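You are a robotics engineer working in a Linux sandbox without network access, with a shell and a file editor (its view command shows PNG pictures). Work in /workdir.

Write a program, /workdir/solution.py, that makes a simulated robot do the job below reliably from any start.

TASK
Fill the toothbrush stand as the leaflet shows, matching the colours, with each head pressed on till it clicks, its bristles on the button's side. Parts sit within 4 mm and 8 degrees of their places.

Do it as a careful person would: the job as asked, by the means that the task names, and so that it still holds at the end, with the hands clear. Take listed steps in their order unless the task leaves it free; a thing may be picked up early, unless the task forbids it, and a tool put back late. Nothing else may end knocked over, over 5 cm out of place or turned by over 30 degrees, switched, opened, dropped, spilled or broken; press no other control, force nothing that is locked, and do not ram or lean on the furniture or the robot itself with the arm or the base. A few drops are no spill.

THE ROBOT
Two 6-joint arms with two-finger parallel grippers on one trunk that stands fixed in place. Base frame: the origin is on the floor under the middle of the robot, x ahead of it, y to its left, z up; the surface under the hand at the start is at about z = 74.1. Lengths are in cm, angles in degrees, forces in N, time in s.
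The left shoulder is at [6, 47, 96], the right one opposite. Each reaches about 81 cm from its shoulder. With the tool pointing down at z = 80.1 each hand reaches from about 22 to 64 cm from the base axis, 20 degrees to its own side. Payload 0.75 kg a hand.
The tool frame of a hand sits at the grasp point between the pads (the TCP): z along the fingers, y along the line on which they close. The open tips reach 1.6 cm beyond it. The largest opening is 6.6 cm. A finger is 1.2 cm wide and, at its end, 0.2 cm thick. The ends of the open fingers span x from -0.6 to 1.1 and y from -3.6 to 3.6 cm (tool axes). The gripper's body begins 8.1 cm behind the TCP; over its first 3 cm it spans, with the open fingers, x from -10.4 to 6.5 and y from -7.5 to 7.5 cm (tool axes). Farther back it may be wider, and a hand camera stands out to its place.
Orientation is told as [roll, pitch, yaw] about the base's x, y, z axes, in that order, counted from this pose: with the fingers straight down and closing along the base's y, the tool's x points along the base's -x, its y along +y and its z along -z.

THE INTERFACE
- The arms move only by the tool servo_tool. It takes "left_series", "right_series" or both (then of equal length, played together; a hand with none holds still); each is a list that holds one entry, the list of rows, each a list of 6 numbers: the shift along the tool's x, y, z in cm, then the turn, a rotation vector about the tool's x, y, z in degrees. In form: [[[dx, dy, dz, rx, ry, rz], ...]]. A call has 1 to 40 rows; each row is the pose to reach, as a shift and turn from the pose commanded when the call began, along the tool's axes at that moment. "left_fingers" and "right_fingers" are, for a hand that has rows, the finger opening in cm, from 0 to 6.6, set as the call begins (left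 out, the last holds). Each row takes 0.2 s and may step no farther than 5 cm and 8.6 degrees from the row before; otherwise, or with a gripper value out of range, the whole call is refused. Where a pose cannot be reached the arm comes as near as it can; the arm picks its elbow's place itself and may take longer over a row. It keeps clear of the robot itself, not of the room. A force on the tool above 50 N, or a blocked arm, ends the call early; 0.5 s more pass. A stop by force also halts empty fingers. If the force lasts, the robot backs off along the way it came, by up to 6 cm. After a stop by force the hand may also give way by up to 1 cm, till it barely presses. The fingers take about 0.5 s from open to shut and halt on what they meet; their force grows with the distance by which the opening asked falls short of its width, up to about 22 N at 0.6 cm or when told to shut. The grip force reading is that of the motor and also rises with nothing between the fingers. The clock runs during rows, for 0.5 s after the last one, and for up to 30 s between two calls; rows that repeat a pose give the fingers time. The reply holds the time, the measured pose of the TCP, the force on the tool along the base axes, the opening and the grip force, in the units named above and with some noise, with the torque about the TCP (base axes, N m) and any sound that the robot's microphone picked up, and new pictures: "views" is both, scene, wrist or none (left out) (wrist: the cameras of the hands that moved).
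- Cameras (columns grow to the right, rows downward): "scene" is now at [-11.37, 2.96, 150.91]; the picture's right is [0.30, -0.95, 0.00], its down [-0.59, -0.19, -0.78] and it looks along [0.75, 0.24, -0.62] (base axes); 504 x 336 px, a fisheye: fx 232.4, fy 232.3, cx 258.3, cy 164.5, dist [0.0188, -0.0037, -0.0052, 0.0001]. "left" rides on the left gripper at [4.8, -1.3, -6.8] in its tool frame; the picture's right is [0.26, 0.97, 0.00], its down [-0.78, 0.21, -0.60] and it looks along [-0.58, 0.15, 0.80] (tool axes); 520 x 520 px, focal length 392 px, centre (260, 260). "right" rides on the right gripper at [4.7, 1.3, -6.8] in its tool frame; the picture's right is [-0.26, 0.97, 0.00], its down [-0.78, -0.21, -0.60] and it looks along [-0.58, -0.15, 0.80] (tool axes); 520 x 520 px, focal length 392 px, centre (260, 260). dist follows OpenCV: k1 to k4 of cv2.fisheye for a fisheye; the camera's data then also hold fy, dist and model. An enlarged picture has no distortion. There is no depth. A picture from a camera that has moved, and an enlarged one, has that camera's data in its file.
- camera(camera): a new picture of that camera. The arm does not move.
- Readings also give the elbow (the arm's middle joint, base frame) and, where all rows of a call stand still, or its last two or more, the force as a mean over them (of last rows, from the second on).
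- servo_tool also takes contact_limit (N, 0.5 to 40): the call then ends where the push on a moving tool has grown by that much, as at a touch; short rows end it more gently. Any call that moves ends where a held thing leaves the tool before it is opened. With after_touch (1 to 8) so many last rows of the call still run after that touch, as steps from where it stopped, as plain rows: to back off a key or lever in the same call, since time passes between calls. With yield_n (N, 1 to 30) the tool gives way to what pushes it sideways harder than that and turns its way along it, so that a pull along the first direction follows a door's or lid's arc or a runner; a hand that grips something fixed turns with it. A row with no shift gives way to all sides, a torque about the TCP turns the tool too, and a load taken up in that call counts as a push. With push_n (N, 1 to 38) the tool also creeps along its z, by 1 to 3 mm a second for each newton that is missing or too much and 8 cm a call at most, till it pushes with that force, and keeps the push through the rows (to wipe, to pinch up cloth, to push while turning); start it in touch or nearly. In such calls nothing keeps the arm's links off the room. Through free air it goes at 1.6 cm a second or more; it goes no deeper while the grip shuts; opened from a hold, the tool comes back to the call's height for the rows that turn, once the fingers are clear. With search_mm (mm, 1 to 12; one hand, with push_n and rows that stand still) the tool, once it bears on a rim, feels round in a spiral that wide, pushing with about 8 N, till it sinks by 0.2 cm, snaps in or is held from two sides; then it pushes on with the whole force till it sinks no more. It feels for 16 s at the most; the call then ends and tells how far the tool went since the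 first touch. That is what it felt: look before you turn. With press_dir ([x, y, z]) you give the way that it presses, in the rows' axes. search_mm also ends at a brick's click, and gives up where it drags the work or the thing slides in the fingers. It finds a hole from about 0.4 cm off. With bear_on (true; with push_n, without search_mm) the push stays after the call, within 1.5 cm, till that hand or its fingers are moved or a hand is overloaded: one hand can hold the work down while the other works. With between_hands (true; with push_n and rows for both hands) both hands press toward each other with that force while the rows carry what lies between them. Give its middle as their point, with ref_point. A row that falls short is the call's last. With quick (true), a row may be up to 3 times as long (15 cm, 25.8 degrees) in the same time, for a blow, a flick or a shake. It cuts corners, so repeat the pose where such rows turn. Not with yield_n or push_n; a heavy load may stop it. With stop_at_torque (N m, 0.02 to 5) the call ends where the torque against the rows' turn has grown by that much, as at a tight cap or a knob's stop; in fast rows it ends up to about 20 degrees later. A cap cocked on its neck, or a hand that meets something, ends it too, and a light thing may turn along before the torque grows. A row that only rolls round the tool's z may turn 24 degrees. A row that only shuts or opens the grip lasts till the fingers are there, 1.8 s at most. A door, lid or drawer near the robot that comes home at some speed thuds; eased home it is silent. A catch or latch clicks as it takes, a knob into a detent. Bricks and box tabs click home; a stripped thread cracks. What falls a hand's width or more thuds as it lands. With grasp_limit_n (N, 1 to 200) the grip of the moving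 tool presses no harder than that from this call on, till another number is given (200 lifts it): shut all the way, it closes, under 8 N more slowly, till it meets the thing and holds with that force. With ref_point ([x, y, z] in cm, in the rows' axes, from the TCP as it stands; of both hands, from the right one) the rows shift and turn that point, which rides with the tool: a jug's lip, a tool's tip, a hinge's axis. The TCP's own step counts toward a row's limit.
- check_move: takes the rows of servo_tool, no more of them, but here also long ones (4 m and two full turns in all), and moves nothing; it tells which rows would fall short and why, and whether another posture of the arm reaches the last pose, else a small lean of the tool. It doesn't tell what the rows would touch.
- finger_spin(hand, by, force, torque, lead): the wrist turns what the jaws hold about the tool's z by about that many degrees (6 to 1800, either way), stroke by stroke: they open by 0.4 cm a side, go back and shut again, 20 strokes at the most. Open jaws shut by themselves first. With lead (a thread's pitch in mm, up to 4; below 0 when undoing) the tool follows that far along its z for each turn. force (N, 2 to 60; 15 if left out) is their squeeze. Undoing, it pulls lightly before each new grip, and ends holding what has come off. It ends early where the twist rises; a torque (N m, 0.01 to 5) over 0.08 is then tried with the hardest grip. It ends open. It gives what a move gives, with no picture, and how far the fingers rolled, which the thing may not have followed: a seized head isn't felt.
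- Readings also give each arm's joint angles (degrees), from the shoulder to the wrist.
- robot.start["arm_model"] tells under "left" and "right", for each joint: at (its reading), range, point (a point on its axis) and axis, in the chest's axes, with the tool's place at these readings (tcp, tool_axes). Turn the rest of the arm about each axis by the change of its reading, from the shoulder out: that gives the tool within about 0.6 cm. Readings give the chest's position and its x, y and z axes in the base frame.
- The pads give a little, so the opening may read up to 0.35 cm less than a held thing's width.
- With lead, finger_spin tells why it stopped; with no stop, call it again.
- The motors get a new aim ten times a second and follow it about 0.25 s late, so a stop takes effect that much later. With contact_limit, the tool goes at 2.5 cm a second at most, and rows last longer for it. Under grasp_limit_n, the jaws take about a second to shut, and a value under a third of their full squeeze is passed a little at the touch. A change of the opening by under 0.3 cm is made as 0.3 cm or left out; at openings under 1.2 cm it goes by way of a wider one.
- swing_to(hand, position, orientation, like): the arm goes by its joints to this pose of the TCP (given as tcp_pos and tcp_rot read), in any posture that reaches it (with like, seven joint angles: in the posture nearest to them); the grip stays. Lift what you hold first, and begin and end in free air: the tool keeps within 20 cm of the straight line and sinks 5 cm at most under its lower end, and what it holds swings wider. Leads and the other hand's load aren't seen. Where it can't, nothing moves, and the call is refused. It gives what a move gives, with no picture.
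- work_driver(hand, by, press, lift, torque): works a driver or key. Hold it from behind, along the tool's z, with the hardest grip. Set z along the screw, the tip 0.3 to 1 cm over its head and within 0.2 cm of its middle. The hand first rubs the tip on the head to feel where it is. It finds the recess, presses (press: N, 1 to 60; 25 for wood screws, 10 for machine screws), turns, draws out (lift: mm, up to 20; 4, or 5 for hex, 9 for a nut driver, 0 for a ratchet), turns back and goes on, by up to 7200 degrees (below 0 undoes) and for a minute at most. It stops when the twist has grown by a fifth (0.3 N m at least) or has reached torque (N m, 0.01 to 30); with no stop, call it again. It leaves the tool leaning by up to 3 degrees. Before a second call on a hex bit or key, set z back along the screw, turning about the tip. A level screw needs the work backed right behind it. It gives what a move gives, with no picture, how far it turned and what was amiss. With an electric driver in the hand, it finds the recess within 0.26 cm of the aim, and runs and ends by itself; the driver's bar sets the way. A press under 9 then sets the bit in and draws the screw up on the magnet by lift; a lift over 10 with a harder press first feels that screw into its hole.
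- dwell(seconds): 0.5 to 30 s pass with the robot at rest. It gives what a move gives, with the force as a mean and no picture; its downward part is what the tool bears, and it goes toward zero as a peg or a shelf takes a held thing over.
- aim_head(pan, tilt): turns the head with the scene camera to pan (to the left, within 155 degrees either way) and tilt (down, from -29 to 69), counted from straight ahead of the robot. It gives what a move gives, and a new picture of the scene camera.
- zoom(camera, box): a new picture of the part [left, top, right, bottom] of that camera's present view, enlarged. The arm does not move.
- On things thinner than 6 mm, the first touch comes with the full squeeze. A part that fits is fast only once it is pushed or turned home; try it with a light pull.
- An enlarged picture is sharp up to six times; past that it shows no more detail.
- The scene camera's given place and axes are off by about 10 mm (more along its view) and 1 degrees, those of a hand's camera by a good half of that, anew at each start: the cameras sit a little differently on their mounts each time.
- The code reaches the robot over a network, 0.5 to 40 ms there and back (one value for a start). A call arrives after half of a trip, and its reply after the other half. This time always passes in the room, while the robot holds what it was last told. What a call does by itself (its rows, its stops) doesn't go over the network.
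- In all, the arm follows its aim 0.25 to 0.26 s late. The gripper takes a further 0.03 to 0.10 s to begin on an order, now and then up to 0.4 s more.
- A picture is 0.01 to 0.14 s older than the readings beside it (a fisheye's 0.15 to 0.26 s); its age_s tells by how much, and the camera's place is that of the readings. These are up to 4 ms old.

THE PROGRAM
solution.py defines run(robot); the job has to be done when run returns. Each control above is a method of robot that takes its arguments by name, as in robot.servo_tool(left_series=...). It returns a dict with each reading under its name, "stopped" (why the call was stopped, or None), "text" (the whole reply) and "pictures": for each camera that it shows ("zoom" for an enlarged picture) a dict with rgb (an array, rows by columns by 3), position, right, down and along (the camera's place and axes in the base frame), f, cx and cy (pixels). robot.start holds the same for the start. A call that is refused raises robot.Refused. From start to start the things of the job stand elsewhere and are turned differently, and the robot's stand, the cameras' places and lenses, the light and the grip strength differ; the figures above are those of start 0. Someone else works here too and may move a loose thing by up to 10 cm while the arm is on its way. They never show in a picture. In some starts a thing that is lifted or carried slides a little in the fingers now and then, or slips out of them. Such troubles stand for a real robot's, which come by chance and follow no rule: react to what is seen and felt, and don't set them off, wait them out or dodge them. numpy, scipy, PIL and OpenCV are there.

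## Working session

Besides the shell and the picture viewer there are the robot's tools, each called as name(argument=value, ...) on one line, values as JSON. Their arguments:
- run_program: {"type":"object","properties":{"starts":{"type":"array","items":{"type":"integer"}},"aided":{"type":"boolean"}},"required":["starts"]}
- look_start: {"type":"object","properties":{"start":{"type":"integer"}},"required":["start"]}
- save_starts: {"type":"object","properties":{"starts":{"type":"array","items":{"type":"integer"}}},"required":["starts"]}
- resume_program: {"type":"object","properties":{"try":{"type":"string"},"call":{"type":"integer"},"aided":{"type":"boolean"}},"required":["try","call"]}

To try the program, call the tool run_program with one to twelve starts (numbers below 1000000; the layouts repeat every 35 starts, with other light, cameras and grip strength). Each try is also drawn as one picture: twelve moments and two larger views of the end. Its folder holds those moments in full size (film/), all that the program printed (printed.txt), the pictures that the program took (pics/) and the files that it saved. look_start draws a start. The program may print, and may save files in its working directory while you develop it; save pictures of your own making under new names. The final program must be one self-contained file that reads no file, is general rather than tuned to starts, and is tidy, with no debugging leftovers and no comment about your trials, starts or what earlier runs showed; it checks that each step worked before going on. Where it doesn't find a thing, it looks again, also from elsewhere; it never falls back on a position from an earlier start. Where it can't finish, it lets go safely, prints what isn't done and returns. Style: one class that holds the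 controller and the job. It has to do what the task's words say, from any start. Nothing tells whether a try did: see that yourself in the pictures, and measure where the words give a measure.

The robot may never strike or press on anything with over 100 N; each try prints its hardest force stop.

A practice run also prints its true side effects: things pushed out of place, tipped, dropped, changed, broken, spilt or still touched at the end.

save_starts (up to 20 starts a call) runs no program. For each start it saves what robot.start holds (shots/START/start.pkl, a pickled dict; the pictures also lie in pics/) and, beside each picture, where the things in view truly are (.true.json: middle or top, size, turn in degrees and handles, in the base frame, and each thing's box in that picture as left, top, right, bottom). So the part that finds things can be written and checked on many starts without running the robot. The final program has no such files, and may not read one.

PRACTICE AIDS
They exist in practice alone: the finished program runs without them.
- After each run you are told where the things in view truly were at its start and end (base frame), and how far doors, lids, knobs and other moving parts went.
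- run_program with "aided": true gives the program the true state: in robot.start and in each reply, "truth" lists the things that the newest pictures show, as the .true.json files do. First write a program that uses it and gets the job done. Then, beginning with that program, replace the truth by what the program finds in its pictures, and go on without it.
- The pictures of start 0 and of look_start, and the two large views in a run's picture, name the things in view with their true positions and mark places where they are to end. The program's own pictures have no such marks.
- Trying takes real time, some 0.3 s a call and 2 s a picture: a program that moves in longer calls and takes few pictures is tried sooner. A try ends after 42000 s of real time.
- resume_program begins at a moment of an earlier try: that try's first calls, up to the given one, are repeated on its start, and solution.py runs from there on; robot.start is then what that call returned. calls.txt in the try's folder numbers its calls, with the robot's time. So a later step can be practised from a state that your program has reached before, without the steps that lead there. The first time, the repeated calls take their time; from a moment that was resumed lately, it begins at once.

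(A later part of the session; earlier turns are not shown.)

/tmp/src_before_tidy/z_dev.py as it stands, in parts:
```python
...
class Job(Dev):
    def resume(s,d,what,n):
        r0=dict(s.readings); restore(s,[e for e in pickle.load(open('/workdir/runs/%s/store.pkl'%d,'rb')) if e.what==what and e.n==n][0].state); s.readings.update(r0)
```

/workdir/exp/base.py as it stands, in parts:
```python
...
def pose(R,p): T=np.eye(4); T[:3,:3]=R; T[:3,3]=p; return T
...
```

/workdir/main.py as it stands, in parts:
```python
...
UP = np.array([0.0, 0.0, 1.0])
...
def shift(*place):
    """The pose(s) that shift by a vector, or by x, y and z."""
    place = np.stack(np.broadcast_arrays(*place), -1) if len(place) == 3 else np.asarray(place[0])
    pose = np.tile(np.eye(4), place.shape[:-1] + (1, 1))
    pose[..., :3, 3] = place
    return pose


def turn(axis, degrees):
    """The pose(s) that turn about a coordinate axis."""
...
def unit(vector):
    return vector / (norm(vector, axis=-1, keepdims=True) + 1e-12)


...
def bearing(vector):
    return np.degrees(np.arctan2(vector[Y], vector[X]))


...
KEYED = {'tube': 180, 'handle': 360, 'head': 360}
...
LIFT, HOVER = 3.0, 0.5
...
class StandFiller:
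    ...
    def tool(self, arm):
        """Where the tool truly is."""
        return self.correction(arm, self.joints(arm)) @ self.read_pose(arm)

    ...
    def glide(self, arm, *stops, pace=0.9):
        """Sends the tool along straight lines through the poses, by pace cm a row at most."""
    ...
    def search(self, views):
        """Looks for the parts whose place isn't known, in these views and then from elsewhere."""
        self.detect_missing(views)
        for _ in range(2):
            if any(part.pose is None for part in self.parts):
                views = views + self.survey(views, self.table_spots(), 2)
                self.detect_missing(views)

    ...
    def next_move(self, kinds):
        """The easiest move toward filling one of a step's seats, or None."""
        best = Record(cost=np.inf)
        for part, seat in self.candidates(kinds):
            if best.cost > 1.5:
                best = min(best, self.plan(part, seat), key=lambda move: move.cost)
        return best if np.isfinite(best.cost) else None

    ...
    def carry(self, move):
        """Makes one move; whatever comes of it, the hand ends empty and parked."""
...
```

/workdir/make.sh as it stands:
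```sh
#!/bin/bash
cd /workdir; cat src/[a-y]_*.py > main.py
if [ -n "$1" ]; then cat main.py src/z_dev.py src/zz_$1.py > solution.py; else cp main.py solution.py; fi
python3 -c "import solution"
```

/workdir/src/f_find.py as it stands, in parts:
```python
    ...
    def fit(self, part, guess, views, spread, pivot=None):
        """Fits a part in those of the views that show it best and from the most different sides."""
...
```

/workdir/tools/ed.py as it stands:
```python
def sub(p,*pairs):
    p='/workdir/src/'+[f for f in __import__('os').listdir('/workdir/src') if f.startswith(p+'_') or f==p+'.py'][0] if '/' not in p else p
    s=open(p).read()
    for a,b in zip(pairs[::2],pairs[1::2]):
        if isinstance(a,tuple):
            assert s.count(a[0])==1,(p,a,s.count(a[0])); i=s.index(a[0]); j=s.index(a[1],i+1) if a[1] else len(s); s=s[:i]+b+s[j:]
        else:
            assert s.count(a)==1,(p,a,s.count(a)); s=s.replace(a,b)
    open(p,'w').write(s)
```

```bash
cd /workdir; python3 - <<'E'
import glob,re,numpy as np,collections
np.set_printoptions(precision=2,suppress=True,linewidth=200)
rows=[]
for f in sorted(glob.glob('/workdir/runs/0[23]*_*/dev.txt')):
    if int(f.split('/')[-2][:3])<26: continue
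    for blk in open(f).read().split('CARRY')[1:]:
        L=re.findall(r'lift \[(.*)\] \[(.*)\]',blk)
        if L:
            P=np.array([l[0].split() for l in L],float); F=np.array([l[1].split(',') for l in L],float)
            rows.append((np.linalg.norm(F,axis=1).max(),f.split('/')[-2][1:].replace('start',''),blk.split('\n')[0][:68],len(L),P[0],F[0]))
print(len(rows),sum('head' in r[2] for r in rows))
for r in sorted(rows,key=lambda r:-r[0])[:14]: print('%.0f'%r[0],*r[1:])
E
grep -A12 "^#803" runs/031_start511/dev.txt | cut -c1-120
```

```text
1326 238
35 26_31  head right cost 0.1 grip h3.0 tilt 38 from [35.28 12.13 74.73] tilt 6 [-0.05 -0.12  0.2 ] [ 13.4  28.4 -16.1]
31 31_511  head right cost 0.6 grip h3.0 tilt 45 from [43.97 12.25 75.3 ] tilt 8 [-0.22 -0.2   0.14] [ 13.7  24.8 -13.1]
30 26_23  head right cost 1.4 grip h4.1 tilt 30 from [40.93  7.45 73.95] tilt 4 [-0.13 -0.15  0.09] [ 13.   23.8 -12.5]
29 31_521  head right cost 0.9 grip h3.0 tilt 45 from [34.32 17.52 74.7 ] tilt 4 [-0.17 -0.2   0.13] [ 11.2  23.5 -12.1]
27 26_28  head right cost 1.0 grip h4.0 tilt 45 from [37.29 16.51 75.19] tilt 4 [-0.17 -0.25  0.14] [  9.5  22.9 -10.8]
25 29_491  head right cost 0.1 grip h3.1 tilt 30 from [38.28  5.07 73.86] tilt 4 [-0.18 -0.19  0.39] [  9.4  17.3 -15.3]
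23 26_20  head right cost 0.5 grip h4.0 tilt 30 from [37.88  8.07 74.65] tilt 6 [-0.07 -0.08  0.18] [  8.8  16.3 -13. ]
21 28_128  head right cost 1.2 grip h4.1 tilt 30 from [40.94  7.46 73.95] tilt 8 [-0.16 -0.25  0.17] [  6.5  11.5 -12.6]
11 28_136  timer right cost 1.0 grip h7.8 tilt 38 from [26.51 20.45 73.86] til 2 [-0.09 -0.14  1.9 ] [ 2.2 10.3 -3.1]
11 29_493  cover right cost 1.9 grip h9.1 tilt 45 from [30.62 22.16 74.63] til 2 [ 0.03 -0.05  2.23] [ 4.1  9.9 -2.1]
11 29_492  timer right cost 2.3 grip h8.1 tilt 45 from [57.1   4.69 73.63] til 2 [-0.05 -0.03  1.79] [ 6.5  6.  -2.9]
10 28_32  cover right cost 4.7 grip h2.0 tilt 97 from [ 64.66 -50.16  75.31]  2 [-0.11 -0.04  2.1 ] [ 8.1  0.4 -2.5]
10 30_502  tube left cost 10.1 grip h4.4 tilt 60 from [57.81 15.3  74.54] tilt 2 [0.03 0.07 1.61] [ 8.3 -2.5 -4.9]
10 29_496  pink ring right cost 2.4 grip h2.0 tilt 45 from [48.76 -6.59 74.73] 2 [-0.01 -0.03  1.9 ] [ 7.5  4.4 -2.4]
#803 1313s CARRY head right cost 0.7 grip h3.0 tilt 48 from [43.96 12.2  75.6 ] tilt 0.0 yaw 3
#808 1330s   measure head 3 d [-0.04 -0.04 -0.28  0.18 -0.11 22.13] e0.58 c0.99 s2.7
#809 1334s     creep [ 0.02  0.15  0.08 -0.03 -0.03  0.2 ] [-3.5, -3.6, 3.1]
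#812 1334s   measure head 3 d [-0.02 -0.02  0.04 -0.33  0.08  2.1 ] e0.58 c0.98 s2.7
#813 1337s     creep [ 0.05 -0.03  0.05 -0.03  0.11 -0.33] [-3.1, -4.3, 1.3]
#814 1339s   width 1.24 200 33.3
#815 1341s     lift [-0.04 -0.25  1.55] [4.6, 5.0, -3.9]
#816 1343s     lift [ 0.   -0.2   2.54] [2.0, 2.7, -3.7]
#819 1343s   measure head 3 d [ 0.14  0.11 -0.02  4.32 -4.8  -1.08] e0.61 c0.93 s2.5
#819 1343s  put 1 [52.27 -1.46 89.01] tilt 0.1 yaw 3
#823 1349s   measure head 3 d [-0.01 -0.03  0.01 -0.25 -0.34 -0.82] e0.59 c0.73 s1.8
#823 1349s   measure pink handle 3 d [-0.05 -0.07 -0.03  0.03  0.01 -0.36] e0.65 c0.97 s1.8
#824 1352s     hover [-0.01 -0.09  2.56] [ 0.2  0.  -0. ] [0.2, 0.9, 1.4]
```

```bash
cd /workdir; cat src/zz_res.py; grep -n "CARRY head right" runs/031_start521/dev.txt runs/029_start491/dev.txt runs/026_start31/dev.txt runs/028_start128/dev.txt | cut -c1-140; python3 - <<'E'
import glob,re,numpy as np,collections
np.set_printoptions(precision=2,suppress=True,linewidth=200)
rows=[]
for f in sorted(glob.glob('/workdir/runs/0[23]*_*/dev.txt')):
    if int(f.split('/')[-2][:3])<26: continue
    for blk in open(f).read().split('CARRY')[1:]:
        L=re.findall(r'lift \[(.*)\] \[(.*)\]',blk); h=blk.split('\n')[0]
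        if L:
            P=np.array([l[0].split() for l in L],float); F=np.array([l[1].split(',') for l in L],float); p=np.array(re.search(r'from \[(.*)\]',h)[1].split(),float)
            r=p[:2]-(6,47 if ' left ' in h else -47); u=r/np.linalg.norm(r)
            rows.append(('head' in h,' left ' in h,np.linalg.norm(r),P[0,2],P[0,:2]@u,F[0,:2]@u,F[0,2]))
R=np.array(rows)
for head in (1,0):
  for left in (0,1):
    for a,b in ((0,45),(45,55),(55,62),(62,90)):
        m=R[(R[:,0]==head)&(R[:,1]==left)&(R[:,2]>=a)&(R[:,2]<b)]
        if len(m): print('head' if head else 'else','left' if left else 'right',a,b,len(m),'jam',(m[:,3]<1).sum(),'rise p5/50',np.percentile(m[:,3],(5,50)),'radial',np.median(m[:,4:],0))
E
```

```text
    def work(s):
        t=s.readings['time_s']
        if t<600:
            s.resume('023_start87','carry',250)
            for _ in range(5):
                if not s.open_seats(STEPS[0]): break
                s.carry(s.next_move(STEPS[0]) or s.make_way(STEPS[0]))
        else:
            s.resume('023_start80','measure',822); p=[p for p in s.parts if p.name=='yellow ring'][0]; p.pose=None
            s.recover(s.arms[1]); s.review(); print(p.done, p.pose is None or untwist(inv(p.place.pose)@p.pose))
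runs/031_start521/dev.txt:321:#811 1262s CARRY head right cost 0.1 grip h3.0 tilt 38 from [35.27 12.17 74.74] tilt 0.1 yaw 11
runs/031_start521/dev.txt:354:#868 1346s CARRY head right cost 0.9 grip h3.0 tilt 45 from [34.32 17.52 74.7 ] tilt 0.3 yaw 12
runs/031_start521/dev.txt:387:#926 1428s CARRY head right cost 0.9 grip h3.7 tilt 0 from [ 41.38 -21.6   74.72] tilt 0.2 yaw 10
runs/031_start521/dev.txt:418:#980 1511s CARRY head right cost 3.3 grip h4.0 tilt 30 from [ 42.36 -26.93  74.69] tilt 0.2 yaw 11
runs/029_start491/dev.txt:279:#694 1096s CARRY head right cost 0.7 grip h2.9 tilt 8 from [ 34.68 -27.69  73.94] tilt 0.4 yaw -5
runs/029_start491/dev.txt:314:#752 1186s CARRY head right cost 0.1 grip h3.1 tilt 30 from [38.28  5.07 73.86] tilt 0.2 yaw -6
runs/029_start491/dev.txt:347:#809 1268s CARRY head right cost 1.1 grip h4.1 tilt 23 from [38.84 10.19 73.86] tilt 0.1 yaw -8
runs/029_start491/dev.txt:381:#867 1351s CARRY head right cost 1.0 grip h3.8 tilt 0 from [ 34.09 -32.82  73.93] tilt 0.2 yaw -5
runs/026_start31/dev.txt:313:#835 1347s CARRY head right cost 0.1 grip h3.0 tilt 38 from [35.28 12.13 74.73] tilt 0.1 yaw 11
runs/026_start31/dev.txt:352:#898 1443s CARRY head right cost 1.1 grip h3.8 tilt 8 from [ 41.38 -21.69  74.69] tilt 0.1 yaw 10
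runs/026_start31/dev.txt:407:#999 1574s CARRY head right cost 0.5 grip h2.7 tilt 0 from [ 42.3  -27.01  74.67] tilt 0.3 yaw 10
runs/028_start128/dev.txt:304:#741 1139s CARRY head right cost 1.1 grip h4.1 tilt 23 from [ 41.6  -27.27  73.97] tilt 0.3 yaw 1
runs/028_start128/dev.txt:341:#802 1230s CARRY head right cost 1.2 grip h4.1 tilt 30 from [40.94  7.46 73.95] tilt 0.1 yaw 2
runs/028_start128/dev.txt:415:#923 1407s CARRY head right cost 2.9 grip h3.9 tilt 8 from [ 41.67 -32.73  73.96] tilt 0.5 yaw 0
head right 0 45 85 jam 0 rise p5/50 [1.82 1.95] radial [-0.09  0.15 -2.8 ]
head right 45 55 27 jam 0 rise p5/50 [1.8  1.93] radial [-0.04  1.12 -2.7 ]
head right 55 62 16 jam 1 rise p5/50 [1.36 1.84] radial [-0.08  4.62 -2.6 ]
head right 62 90 40 jam 7 rise p5/50 [0.14 1.81] radial [-0.12  6.15 -2.95]
head left 0 45 37 jam 0 rise p5/50 [1.85 1.95] radial [-0.06  0.26 -3.  ]
head left 45 55 27 jam 0 rise p5/50 [1.77 1.91] radial [-0.09  0.7  -2.7 ]
head left 55 62 1 jam 0 rise p5/50 [1.89 1.89] radial [-0.07  1.   -2.7 ]
head left 62 90 5 jam 0 rise p5/50 [1.55 2.  ] radial [ 0.01  3.15 -2.9 ]
else right 0 45 193 jam 0 rise p5/50 [1.75 1.92] radial [-0.1   0.38 -3.1 ]
else right 45 55 232 jam 0 rise p5/50 [1.59 1.85] radial [-0.1   0.76 -3.1 ]
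else right 55 62 130 jam 0 rise p5/50 [1.49 1.77] radial [-0.12  1.28 -3.  ]
else right 62 90 105 jam 0 rise p5/50 [1.5  1.78] radial [-0.1   2.46 -2.9 ]
else left 0 45 91 jam 0 rise p5/50 [1.75 1.9 ] radial [-0.07  0.31 -2.9 ]
else left 45 55 125 jam 0 rise p5/50 [1.59 1.83] radial [-0.11  0.76 -3.2 ]
else left 55 62 134 jam 0 rise p5/50 [1.5  1.72] radial [-0.13  1.13 -3.35]
else left 62 90 78 jam 1 rise p5/50 [1.3  1.73] radial [-0.11  1.94 -2.9 ]
```

```bash
cd /workdir; python3 - <<'E'
import sys; sys.path.insert(0,'tools')
from ed import sub
sub('h',('''        """Draws the gripped part straight up.''','''            if self.tool(arm)[Z, 3] - start'''),
'''        """Draws the gripped part up.  A pull bends the arm inward, so what jams is drawn anew, more outward."""
        part, start = arm.load, self.tool(arm)
        outward = unit((start[:3, 3] - arm.base[:3, 3]) * (1, 1, 0))
        for lean in (0.15, 0.4, 0.65, 0):
            self.glide(arm, shift(2 * UP + lean * outward) @ start, pace=0.5)
''',
"shift((part.place.depth + LIFT) * UP) @ start","shift((part.place.depth + LIFT) * UP + 0.1 * outward) @ start")
sub('f',('''        fits = [self.fit(part, part.pose @ turn(Z, heading)''','''            return False
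        part.pose = best.pose'''),
'''        fits = [self.fit(part, part.pose @ turn(Z, heading), views, (play, play, play, 10 * play, 10 * play, 8))
                for heading in np.arange(0, KEYED.get(part.kind, 0), 22.5)]
        alike = [fit for fit in fits if fit is fits[0] or self.heads_alike(part, fit.pose)]
        best = max(fits, key=lambda fit: fit.evidence, default=None)
        if best is None or best.evidence <= max(fit.evidence for fit in alike) + margin:
''',
'''    def tell_front(self''','''    def heads_alike(self, part, pose):
        """Whether a part that isn't round would look much the same with the heading of that pose."""
        period = KEYED[part.kind]
        return abs((bearing((inv(part.pose) @ pose)[:3, X]) + period / 2) % period - period / 2) < 6

    def tell_front(self''')
E
sed -i 's/heads_alike/same_heading/' src/f_find.py; sed -n '/def same_heading/,/def foot_evidence/p' src/f_find.py
cat > src/zz_res.py <<'E'
    def work(s):
        t=round(s.readings['time_s']); C={1247:('031_start511',766),1346:('031_start521',868),1186:('029_start491',752),1230:('028_start128',802)}
        d,n=C[min(C,key=lambda k:abs(k-t))]; s.resume(d,'carry',n)
        s.carry(s.next_move(('head',)))
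        print(''.join(l[:110] for l in open('dev.txt') if any(k in l for k in('CARRY','lift','SITS','TROU'))))
E
./make.sh res; grep -h FRONT runs/02[689]*/dev.txt runs/03*/dev.txt | cut -d' ' -f3- | sort | head -30
```

```text
    def same_heading(self, part, pose):
        """Whether a part that isn't round would look much the same with the heading of that pose."""
        period = KEYED[part.kind]
        return abs((bearing((inv(part.pose) @ pose)[:3, X]) + period / 2) % period - period / 2) < 6

    def tell_front(self, part, views, margin=12):
        """Tries all headings of a part that isn't round.  Tells whether another one fits better by that margin."""
        play = 0.01 if part.kind == 'handle' else 0.15
        fits = [self.fit(part, part.pose @ turn(Z, heading), views, (play, play, play, 10 * play, 10 * play, 8))
                for heading in np.arange(0, KEYED.get(part.kind, 0), 22.5)]
        alike = [fit for fit in fits if fit is fits[0] or self.same_heading(part, fit.pose)]
        best = max(fits, key=lambda fit: fit.evidence, default=None)
        if best is None or best.evidence <= max(fit.evidence for fit in alike) + margin:
            return False
        part.pose = best.pose
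        return True

    def foot_evidence(self, part, pose, views):
  FRONT tube [  0.02  -0.01   0.    -0.84   0.05 178.03]
  FRONT tube [  0.03  -0.01   0.01  -0.11  -0.03 179.64]
  FRONT tube [  0.04  -0.01   0.01  -0.12  -0.03 179.5 ]
  FRONT tube [  0.04  -0.02   0.01  -0.08  -0.05 179.56]
  FRONT tube [ -0.04   0.01   0.01   0.13   0.04 179.37]
  FRONT tube [ -0.04   0.01   0.01   0.13   0.04 179.62]
  FRONT tube [ -0.04   0.01   0.01   0.15   0.05 179.23]
```

```bash
cd /workdir; ls; cat make.sh; cat src/zz_res.py; wc -l solution.py main.py
```

```text
data
exp
main.py
make.sh
pics
runs
shots
solution.py
src
start0
tools
#!/bin/bash
cd /workdir; cat src/[a-y]_*.py > main.py
if [ -n "$1" ]; then cat main.py src/z_dev.py src/zz_$1.py > solution.py; else cp main.py solution.py; fi
python3 -c "import solution"
    def work(s):
        t=round(s.readings['time_s']); C={1247:('031_start511',766),1346:('031_start521',868),1186:('029_start491',752),1230:('028_start128',802)}
        d,n=C[min(C,key=lambda k:abs(k-t))]; s.resume(d,'carry',n)
        s.carry(s.next_move(('head',)))
        print(''.join(l[:110] for l in open('dev.txt') if any(k in l for k in('CARRY','lift','SITS','TROU'))))
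  2003 solution.py
  1904 main.py
  3907 total
```

resume_program(try="031_start511", call=766)

```text
start 511: the program ran to its end; ended at 1346 s after 63 calls; force stops 0; side effects: none; picture: runs/032_start511/film.png
truly, at the start (base frame, cm): blue toothbrush handle middle [59.5, -27.5, 82.9], turned -87.0 degrees; blue marker ring middle [43.6, -4.3, 75.8], turned -154.0 degrees; brush head cover middle [46.9, 26.0, 80.3], turned -53.0 degrees; pink toothbrush handle middle [57.7, 12.6, 82.9], turned -87.0 degrees; pink marker ring middle [42.1, -10.6, 75.8], turned 55.0 degrees; brush head cover middle [69.7, -32.7, 75.9], turned 95.0 degrees; green toothbrush handle middle [59.3, -22.1, 82.9], turned -87.0 degrees; green marker ring middle [44.4, 7.8, 75.8], turned -167.0 degrees; brush head cover middle [52.7, 22.5, 80.3], turned -79.0 degrees; yellow toothbrush handle middle [57.4, 18.1, 82.9], turned -87.0 degrees; yellow marker ring middle [42.6, 2.6, 75.8], turned -145.0 degrees; brush head cover middle [37.6, -26.2, 79.4], turned 7.0 degrees; mint toothpaste tube middle [58.9, 23.5, 81.9], turned 158.0 degrees; dental floss dispenser middle [38.1, -34.6, 76.3], turned 98.0 degrees; sand timer middle [34.5, 26.1, 75.9], turned 90.0 degrees; tooth mug middle [59.4, -41.4, 79.2], turned 53.0 degrees
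truly, at the end (base frame, cm): blue toothbrush handle middle [51.6, 4.8, 83.4], turned -86.0 degrees; blue marker ring middle [51.6, 4.8, 88.5], turned -152.0 degrees; brush head cover middle [46.9, 26.0, 80.3], turned -53.0 degrees; pink toothbrush handle middle [52.0, -1.7, 83.4], turned -88.0 degrees; pink marker ring middle [52.0, -1.7, 88.5], turned 85.0 degrees; brush head cover middle [69.7, -32.7, 75.9], turned 95.0 degrees; green toothbrush handle middle [52.3, -8.3, 83.4], turned -87.0 degrees; green marker ring middle [52.2, -8.3, 88.5], turned -177.0 degrees; brush head cover middle [52.7, 22.5, 80.3], turned -79.0 degrees; yellow toothbrush handle middle [52.6, -14.7, 83.4], turned -87.0 degrees; yellow marker ring middle [52.6, -14.8, 88.5], turned -171.0 degrees; brush head cover middle [37.6, -26.2, 79.4], turned 7.0 degrees; mint toothpaste tube middle [57.6, 5.1, 82.4], turned -89.0 degrees; dental floss dispenser middle [58.0, -1.4, 78.3], turned -7.0 degrees; sand timer middle [58.2, -7.9, 80.0], turned -81.0 degrees; tooth mug middle [58.5, -14.4, 79.7], turned 32.0 degrees
#0 1248s CARRY head right cost 0.6 grip h3.0 tilt 45 from [43.97 12.25 75.3 ] tilt 0.2 yaw 3
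#12 1274s     lift [-0.01  0.08  1.88] [0.0, 1.7, -2.3]
#13 1275s     lift [-0.13 -0.05  2.63] [3.2, 4.6, -2.8]
#49 1332s  SITS head True [ 0.09  0.06 -0.03  0.15 -0.2   1.31]
```

resume_program(try="031_start521", call=868)

```text
start 521: the program ran to its end; ended at 1432 s after 56 calls; force stops 0; side effects: none; picture: runs/033_start521/film.png
truly, at the start (base frame, cm): blue toothbrush handle middle [56.2, -24.7, 82.2], turned -80.0 degrees; brush head cover middle [56.5, 14.1, 78.7], turned -142.0 degrees; pink toothbrush handle middle [49.4, 14.5, 82.2], turned -80.0 degrees; pink marker ring middle [33.2, -2.9, 74.8], turned 101.0 degrees; brush head cover middle [30.3, -10.7, 75.3], turned 104.0 degrees; green toothbrush handle middle [55.3, -19.4, 82.2], turned -80.0 degrees; green marker ring middle [40.6, -9.4, 75.2], turned -66.0 degrees; brush head cover middle [29.2, 28.1, 79.6], turned -137.0 degrees; yellow toothbrush handle middle [48.4, 19.8, 82.2], turned -80.0 degrees; yellow marker ring middle [36.8, 6.1, 75.2], turned -149.0 degrees; brush head cover middle [34.4, -24.1, 78.7], turned -128.0 degrees; mint toothpaste tube middle [60.9, 31.6, 75.2], turned 91.0 degrees; dental floss dispenser middle [32.3, -16.4, 75.7], turned -85.0 degrees; sand timer middle [26.5, 20.3, 77.9], turned -19.0 degrees; tooth mug middle [47.9, -26.5, 78.5], turned -106.0 degrees; new brush head middle [35.1, 12.0, 78.2], turned -80.0 degrees
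truly, at the end (base frame, cm): blue toothbrush handle middle [44.3, 5.9, 82.7], turned -80.0 degrees; blue marker ring middle [44.3, 5.9, 87.7], turned 62.0 degrees; brush head cover middle [56.5, 14.1, 78.7], turned -142.0 degrees; pink toothbrush handle middle [45.4, -0.4, 82.7], turned -80.0 degrees; pink marker ring middle [45.5, -0.4, 87.7], turned 169.0 degrees; brush head cover middle [30.3, -10.7, 75.3], turned 104.0 degrees; green toothbrush handle middle [46.5, -6.7, 82.7], turned -81.0 degrees; green marker ring middle [46.5, -6.7, 87.7], turned -40.0 degrees; brush head cover middle [29.2, 28.1, 79.6], turned -137.0 degrees; yellow toothbrush handle middle [47.6, -13.0, 82.7], turned -80.0 degrees; yellow marker ring middle [47.6, -13.0, 87.7], turned -154.0 degrees; brush head cover middle [34.4, -24.1, 78.7], turned -128.0 degrees; mint toothpaste tube middle [50.1, 6.9, 81.7], turned 99.0 degrees; dental floss dispenser middle [51.2, 0.6, 77.7], turned 113.0 degrees; sand timer middle [52.3, -5.6, 79.3], turned -56.0 degrees; tooth mug middle [53.5, -12.0, 79.0], turned -173.0 degrees
#0 1347s CARRY head right cost 0.9 grip h3.0 tilt 45 from [34.32 17.52 74.7 ] tilt 0.3 yaw 12
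#12 1373s     lift [-0.12  0.04  1.61] [1.5, 3.6, -2.5]
#13 1375s     lift [-0.13  0.06  2.78] [3.0, 6.4, -4.1]
#43 1423s  SITS head True [ 0.05  0.05 -0.05  0.3  -0.46 -1.27]
```

resume_program(try="029_start491", call=752)

```text
start 491: the program ran to its end; ended at 1268 s after 56 calls; force stops 0; side effects: none; picture: runs/034_start491/film.png
truly, at the start (base frame, cm): blue toothbrush handle middle [48.7, -34.5, 81.5], turned -97.0 degrees; blue marker ring middle [37.5, -20.9, 74.3], turned -29.0 degrees; brush head cover middle [60.1, 9.7, 77.9], turned 122.0 degrees; pink toothbrush handle middle [53.1, 3.4, 81.5], turned -97.0 degrees; pink marker ring middle [35.4, -4.6, 74.3], turned 125.0 degrees; brush head cover middle [27.7, -33.7, 77.9], turned 36.0 degrees; green toothbrush handle middle [49.3, -29.3, 81.5], turned -97.0 degrees; green marker ring middle [38.4, 0.6, 74.3], turned 74.0 degrees; brush head cover middle [31.7, 16.1, 77.9], turned 32.0 degrees; yellow toothbrush handle middle [53.7, 8.5, 81.5], turned -97.0 degrees; brush head cover middle [24.8, -27.3, 74.4], turned 86.0 degrees; mint toothpaste tube middle [41.5, 23.3, 80.4], turned 115.0 degrees; dental floss dispenser middle [27.9, -14.8, 75.5], turned 113.0 degrees; sand timer middle [30.0, -1.2, 77.1], turned 7.0 degrees; tooth mug middle [45.5, -41.6, 77.7], turned 9.0 degrees; new brush head middle [38.6, 5.0, 77.4], turned -97.0 degrees
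truly, at the end (base frame, cm): blue toothbrush handle middle [45.8, -2.4, 82.0], turned -95.0 degrees; blue marker ring middle [45.9, -2.4, 87.1], turned 55.0 degrees; brush head cover middle [60.1, 9.7, 77.9], turned 122.0 degrees; pink toothbrush handle middle [45.1, -8.9, 82.0], turned -96.0 degrees; pink marker ring middle [45.1, -8.9, 87.1], turned 105.0 degrees; brush head cover middle [27.7, -33.7, 77.9], turned 36.0 degrees; green toothbrush handle middle [44.3, -15.4, 82.0], turned -97.0 degrees; green marker ring middle [44.3, -15.4, 87.1], turned 83.0 degrees; brush head cover middle [31.7, 16.1, 77.9], turned 32.0 degrees; yellow toothbrush handle middle [43.6, -21.9, 82.0], turned -98.0 degrees; yellow marker ring middle [43.7, -21.9, 87.1], turned 69.0 degrees; brush head cover middle [24.8, -27.3, 74.4], turned 86.0 degrees; mint toothpaste tube middle [51.8, -3.2, 80.9], turned -98.0 degrees; dental floss dispenser middle [51.1, -9.7, 76.8], turned 115.0 degrees; sand timer middle [50.4, -16.1, 78.5], turned -12.0 degrees; tooth mug middle [49.5, -22.7, 78.2], turned -68.0 degrees
#0 1188s CARRY head right cost 0.1 grip h3.1 tilt 30 from [38.28  5.07 73.86] tilt 0.2 yaw -6
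#12 1214s     lift [0.06 0.22 2.03] [1.2, 1.6, -2.0]
#13 1216s     lift [-0.07  0.11  2.9 ] [2.4, 5.0, -2.5]
#43 1258s  SITS head True [ 0.06  0.05 -0.04 -0.06 -0.22  0.02]
```

resume_program(try="028_start128", call=802)

```text
start 128: the program ran to its end; ended at 1311 s after 55 calls; force stops 0; side effects: none; picture: runs/035_start128/film.png
truly, at the start (base frame, cm): blue toothbrush handle middle [56.1, -32.1, 81.7], turned -89.0 degrees; blue marker ring middle [46.2, 8.3, 74.5], turned -62.0 degrees; brush head cover middle [33.5, -1.4, 78.1], turned -165.0 degrees; pink toothbrush handle middle [55.3, 8.0, 81.7], turned -89.0 degrees; pink marker ring middle [51.9, -27.1, 74.5], turned -137.0 degrees; brush head cover middle [40.1, -43.0, 79.0], turned 12.0 degrees; green toothbrush handle middle [56.0, -26.6, 81.7], turned -89.0 degrees; green marker ring middle [41.7, -11.0, 74.5], turned -152.0 degrees; brush head cover middle [32.4, -4.3, 74.6], turned 85.0 degrees; yellow toothbrush handle middle [55.2, 13.5, 81.7], turned -89.0 degrees; brush head cover middle [39.2, -35.6, 79.0], turned -99.0 degrees; mint toothpaste tube middle [38.9, 24.2, 80.6], turned 77.0 degrees; dental floss dispenser middle [62.4, -38.5, 76.0], turned 130.0 degrees; sand timer middle [64.3, 18.7, 77.3], turned -68.0 degrees; tooth mug middle [47.5, -40.5, 77.9], turned -44.0 degrees; new brush head middle [40.7, 7.7, 77.5], turned -89.0 degrees
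truly, at the end (base frame, cm): blue toothbrush handle middle [49.0, 0.5, 82.2], turned -90.0 degrees; blue marker ring middle [49.0, 0.5, 87.4], turned 16.0 degrees; brush head cover middle [33.5, -1.4, 78.1], turned -165.0 degrees; pink toothbrush handle middle [49.1, -6.1, 82.2], turned -90.0 degrees; pink marker ring middle [49.1, -6.1, 87.4], turned -158.0 degrees; brush head cover middle [40.1, -43.0, 79.0], turned 12.0 degrees; green toothbrush handle middle [49.2, -12.7, 82.2], turned -90.0 degrees; green marker ring middle [49.2, -12.7, 87.4], turned -133.0 degrees; brush head cover middle [32.4, -4.3, 74.6], turned 85.0 degrees; yellow toothbrush handle middle [49.3, -19.3, 82.2], turned -89.0 degrees; yellow marker ring middle [49.3, -19.3, 87.4], turned 99.0 degrees; brush head cover middle [39.2, -35.6, 79.0], turned -99.0 degrees; mint toothpaste tube middle [55.1, 0.6, 81.2], turned 90.0 degrees; dental floss dispenser middle [55.1, -6.1, 77.0], turned 120.0 degrees; sand timer middle [55.2, -12.6, 78.7], turned -35.0 degrees; tooth mug middle [55.4, -19.2, 78.4], turned -88.0 degrees
#0 1231s CARRY head right cost 1.2 grip h4.1 tilt 30 from [40.94  7.46 73.95] tilt 0.1 yaw 2
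#12 1260s     lift [ 0.11 -0.04  1.7 ] [-0.1, 0.3, -2.4]
#13 1261s     lift [-0.01 -0.22  2.53] [0.5, 0.4, -2.4]
#42 1300s  SITS head True [ 0.04 -0.03 -0.01  0.71 -0.87  1.65]
```

```bash
cd /workdir; ./make.sh; awk 'length>120' main.py; wc solution.py; cmp solution.py main.py; grep -n "open(\|dev\.txt\|truth\|pickle\|np.load\|imread" solution.py; grep -n "^class \|^def \|^import\|^from" solution.py; python3 -c "
for s in range(595,665): print(s, s%35, end='; ')"
```

```text
  1904  12841 104636 solution.py
9:from its foot; the button of a handle and the bristles of a head point along its -x.  The
12:import heapq
13:import itertools
14:from contextlib import suppress
15:from types import SimpleNamespace as Record
17:import cv2
18:import numpy as np
19:from numpy.linalg import inv, norm
20:from scipy.optimize import least_squares
21:from scipy.spatial import ConvexHull
22:from scipy.spatial.transform import Rotation
30:def shift(*place):
38:def turn(axis, degrees):
47:def twist(step):
54:def untwist(pose):
59:def apply(pose, points):
67:def unit(vector):
71:def angle_between(a, b):
75:def bearing(vector):
79:def ramp(value, zero, one):
84:def eased(rows):
89:def grid(*values):
94:def circle(count):
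99:def joined(rows, *names):
104:def solid(*points):
112:def placed(solids, pose):
118:def gap(solids, points, limit):
130:def hidden(solids, eye, points, grow):
150:def links(sign, joints):
159:def solve_joints(sign, tool):
173:def joint_room(joints):
178:def joint_lead(joints):
186:def hand_balls(opening):
199:def between_pads(hold):
230:def hole_rims(grow=0.0):
273:def turned_body(pose, sections, size):
294:def make_shape(kind, tint, size, squash=np.eye(4)):
316:def lowered(shape, poses):
321:def ways_to_rest(shape):
372:def camera_pose(picture):
377:def project(view, points, pose=None):
384:def rays(view, pixels):
389:def at_height(view, pixels, height):
395:def in_frame(view, pixels, border):
399:def in_sight(view, points, blockers, border, grow=0.0):
404:def sample(image, pixels):
411:def blur(image, sigma):
415:def match_stand(view, height):
436:def sight_holes(view, pose, reach):
483:def likeness(rgb, colour):
500:def likenesses(rgb, colours):
508:def exposed(shape, pose, view, points, blockers):
519:def outline(shape, pose, view, blockers):
538:def edge_marks(view, line, scale, reach):
566:def gather_marks(shape, pose, pivot, views, blockers, reach):
583:def colour_match(shape, pose, views, blockers):
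598:def fit_part(shape, guess, views, blockers, spread, pivot=None):
641:def middle_run(flags, start):
647:def feature_points(views):
666:class StandFiller:
1903:def run(robot):
595 0; 596 1; 597 2; 598 3; 599 4; 600 5; 601 6; 602 7; 603 8; 604 9; 605 10; 606 11; 607 12; 608 13; 609 14; 610 15; 611 16; 612 17; 613 18; 614 19; 615 20; 616 21; 617 22; 618 23; 619 24; 620 25; 621 26; 622 27; 623 28; 624 29; 625 30; 626 31; 627 32; 628 33; 629 34; 630 0; 631 1; 632 2; 633 3; 634 4; 635 5; 636 6; 637 7; 638 8; 639 9; 640 10; 641 11; 642 12; 643 13; 644 14; 645 15; 646 16; 647 17; 648 18; 649 19; 650 20; 651 21; 652 22; 653 23; 654 24; 655 25; 656 26; 657 27; 658 28; 659 29; 660 30; 661 31; 662 32; 663 33; 664 34; 
```

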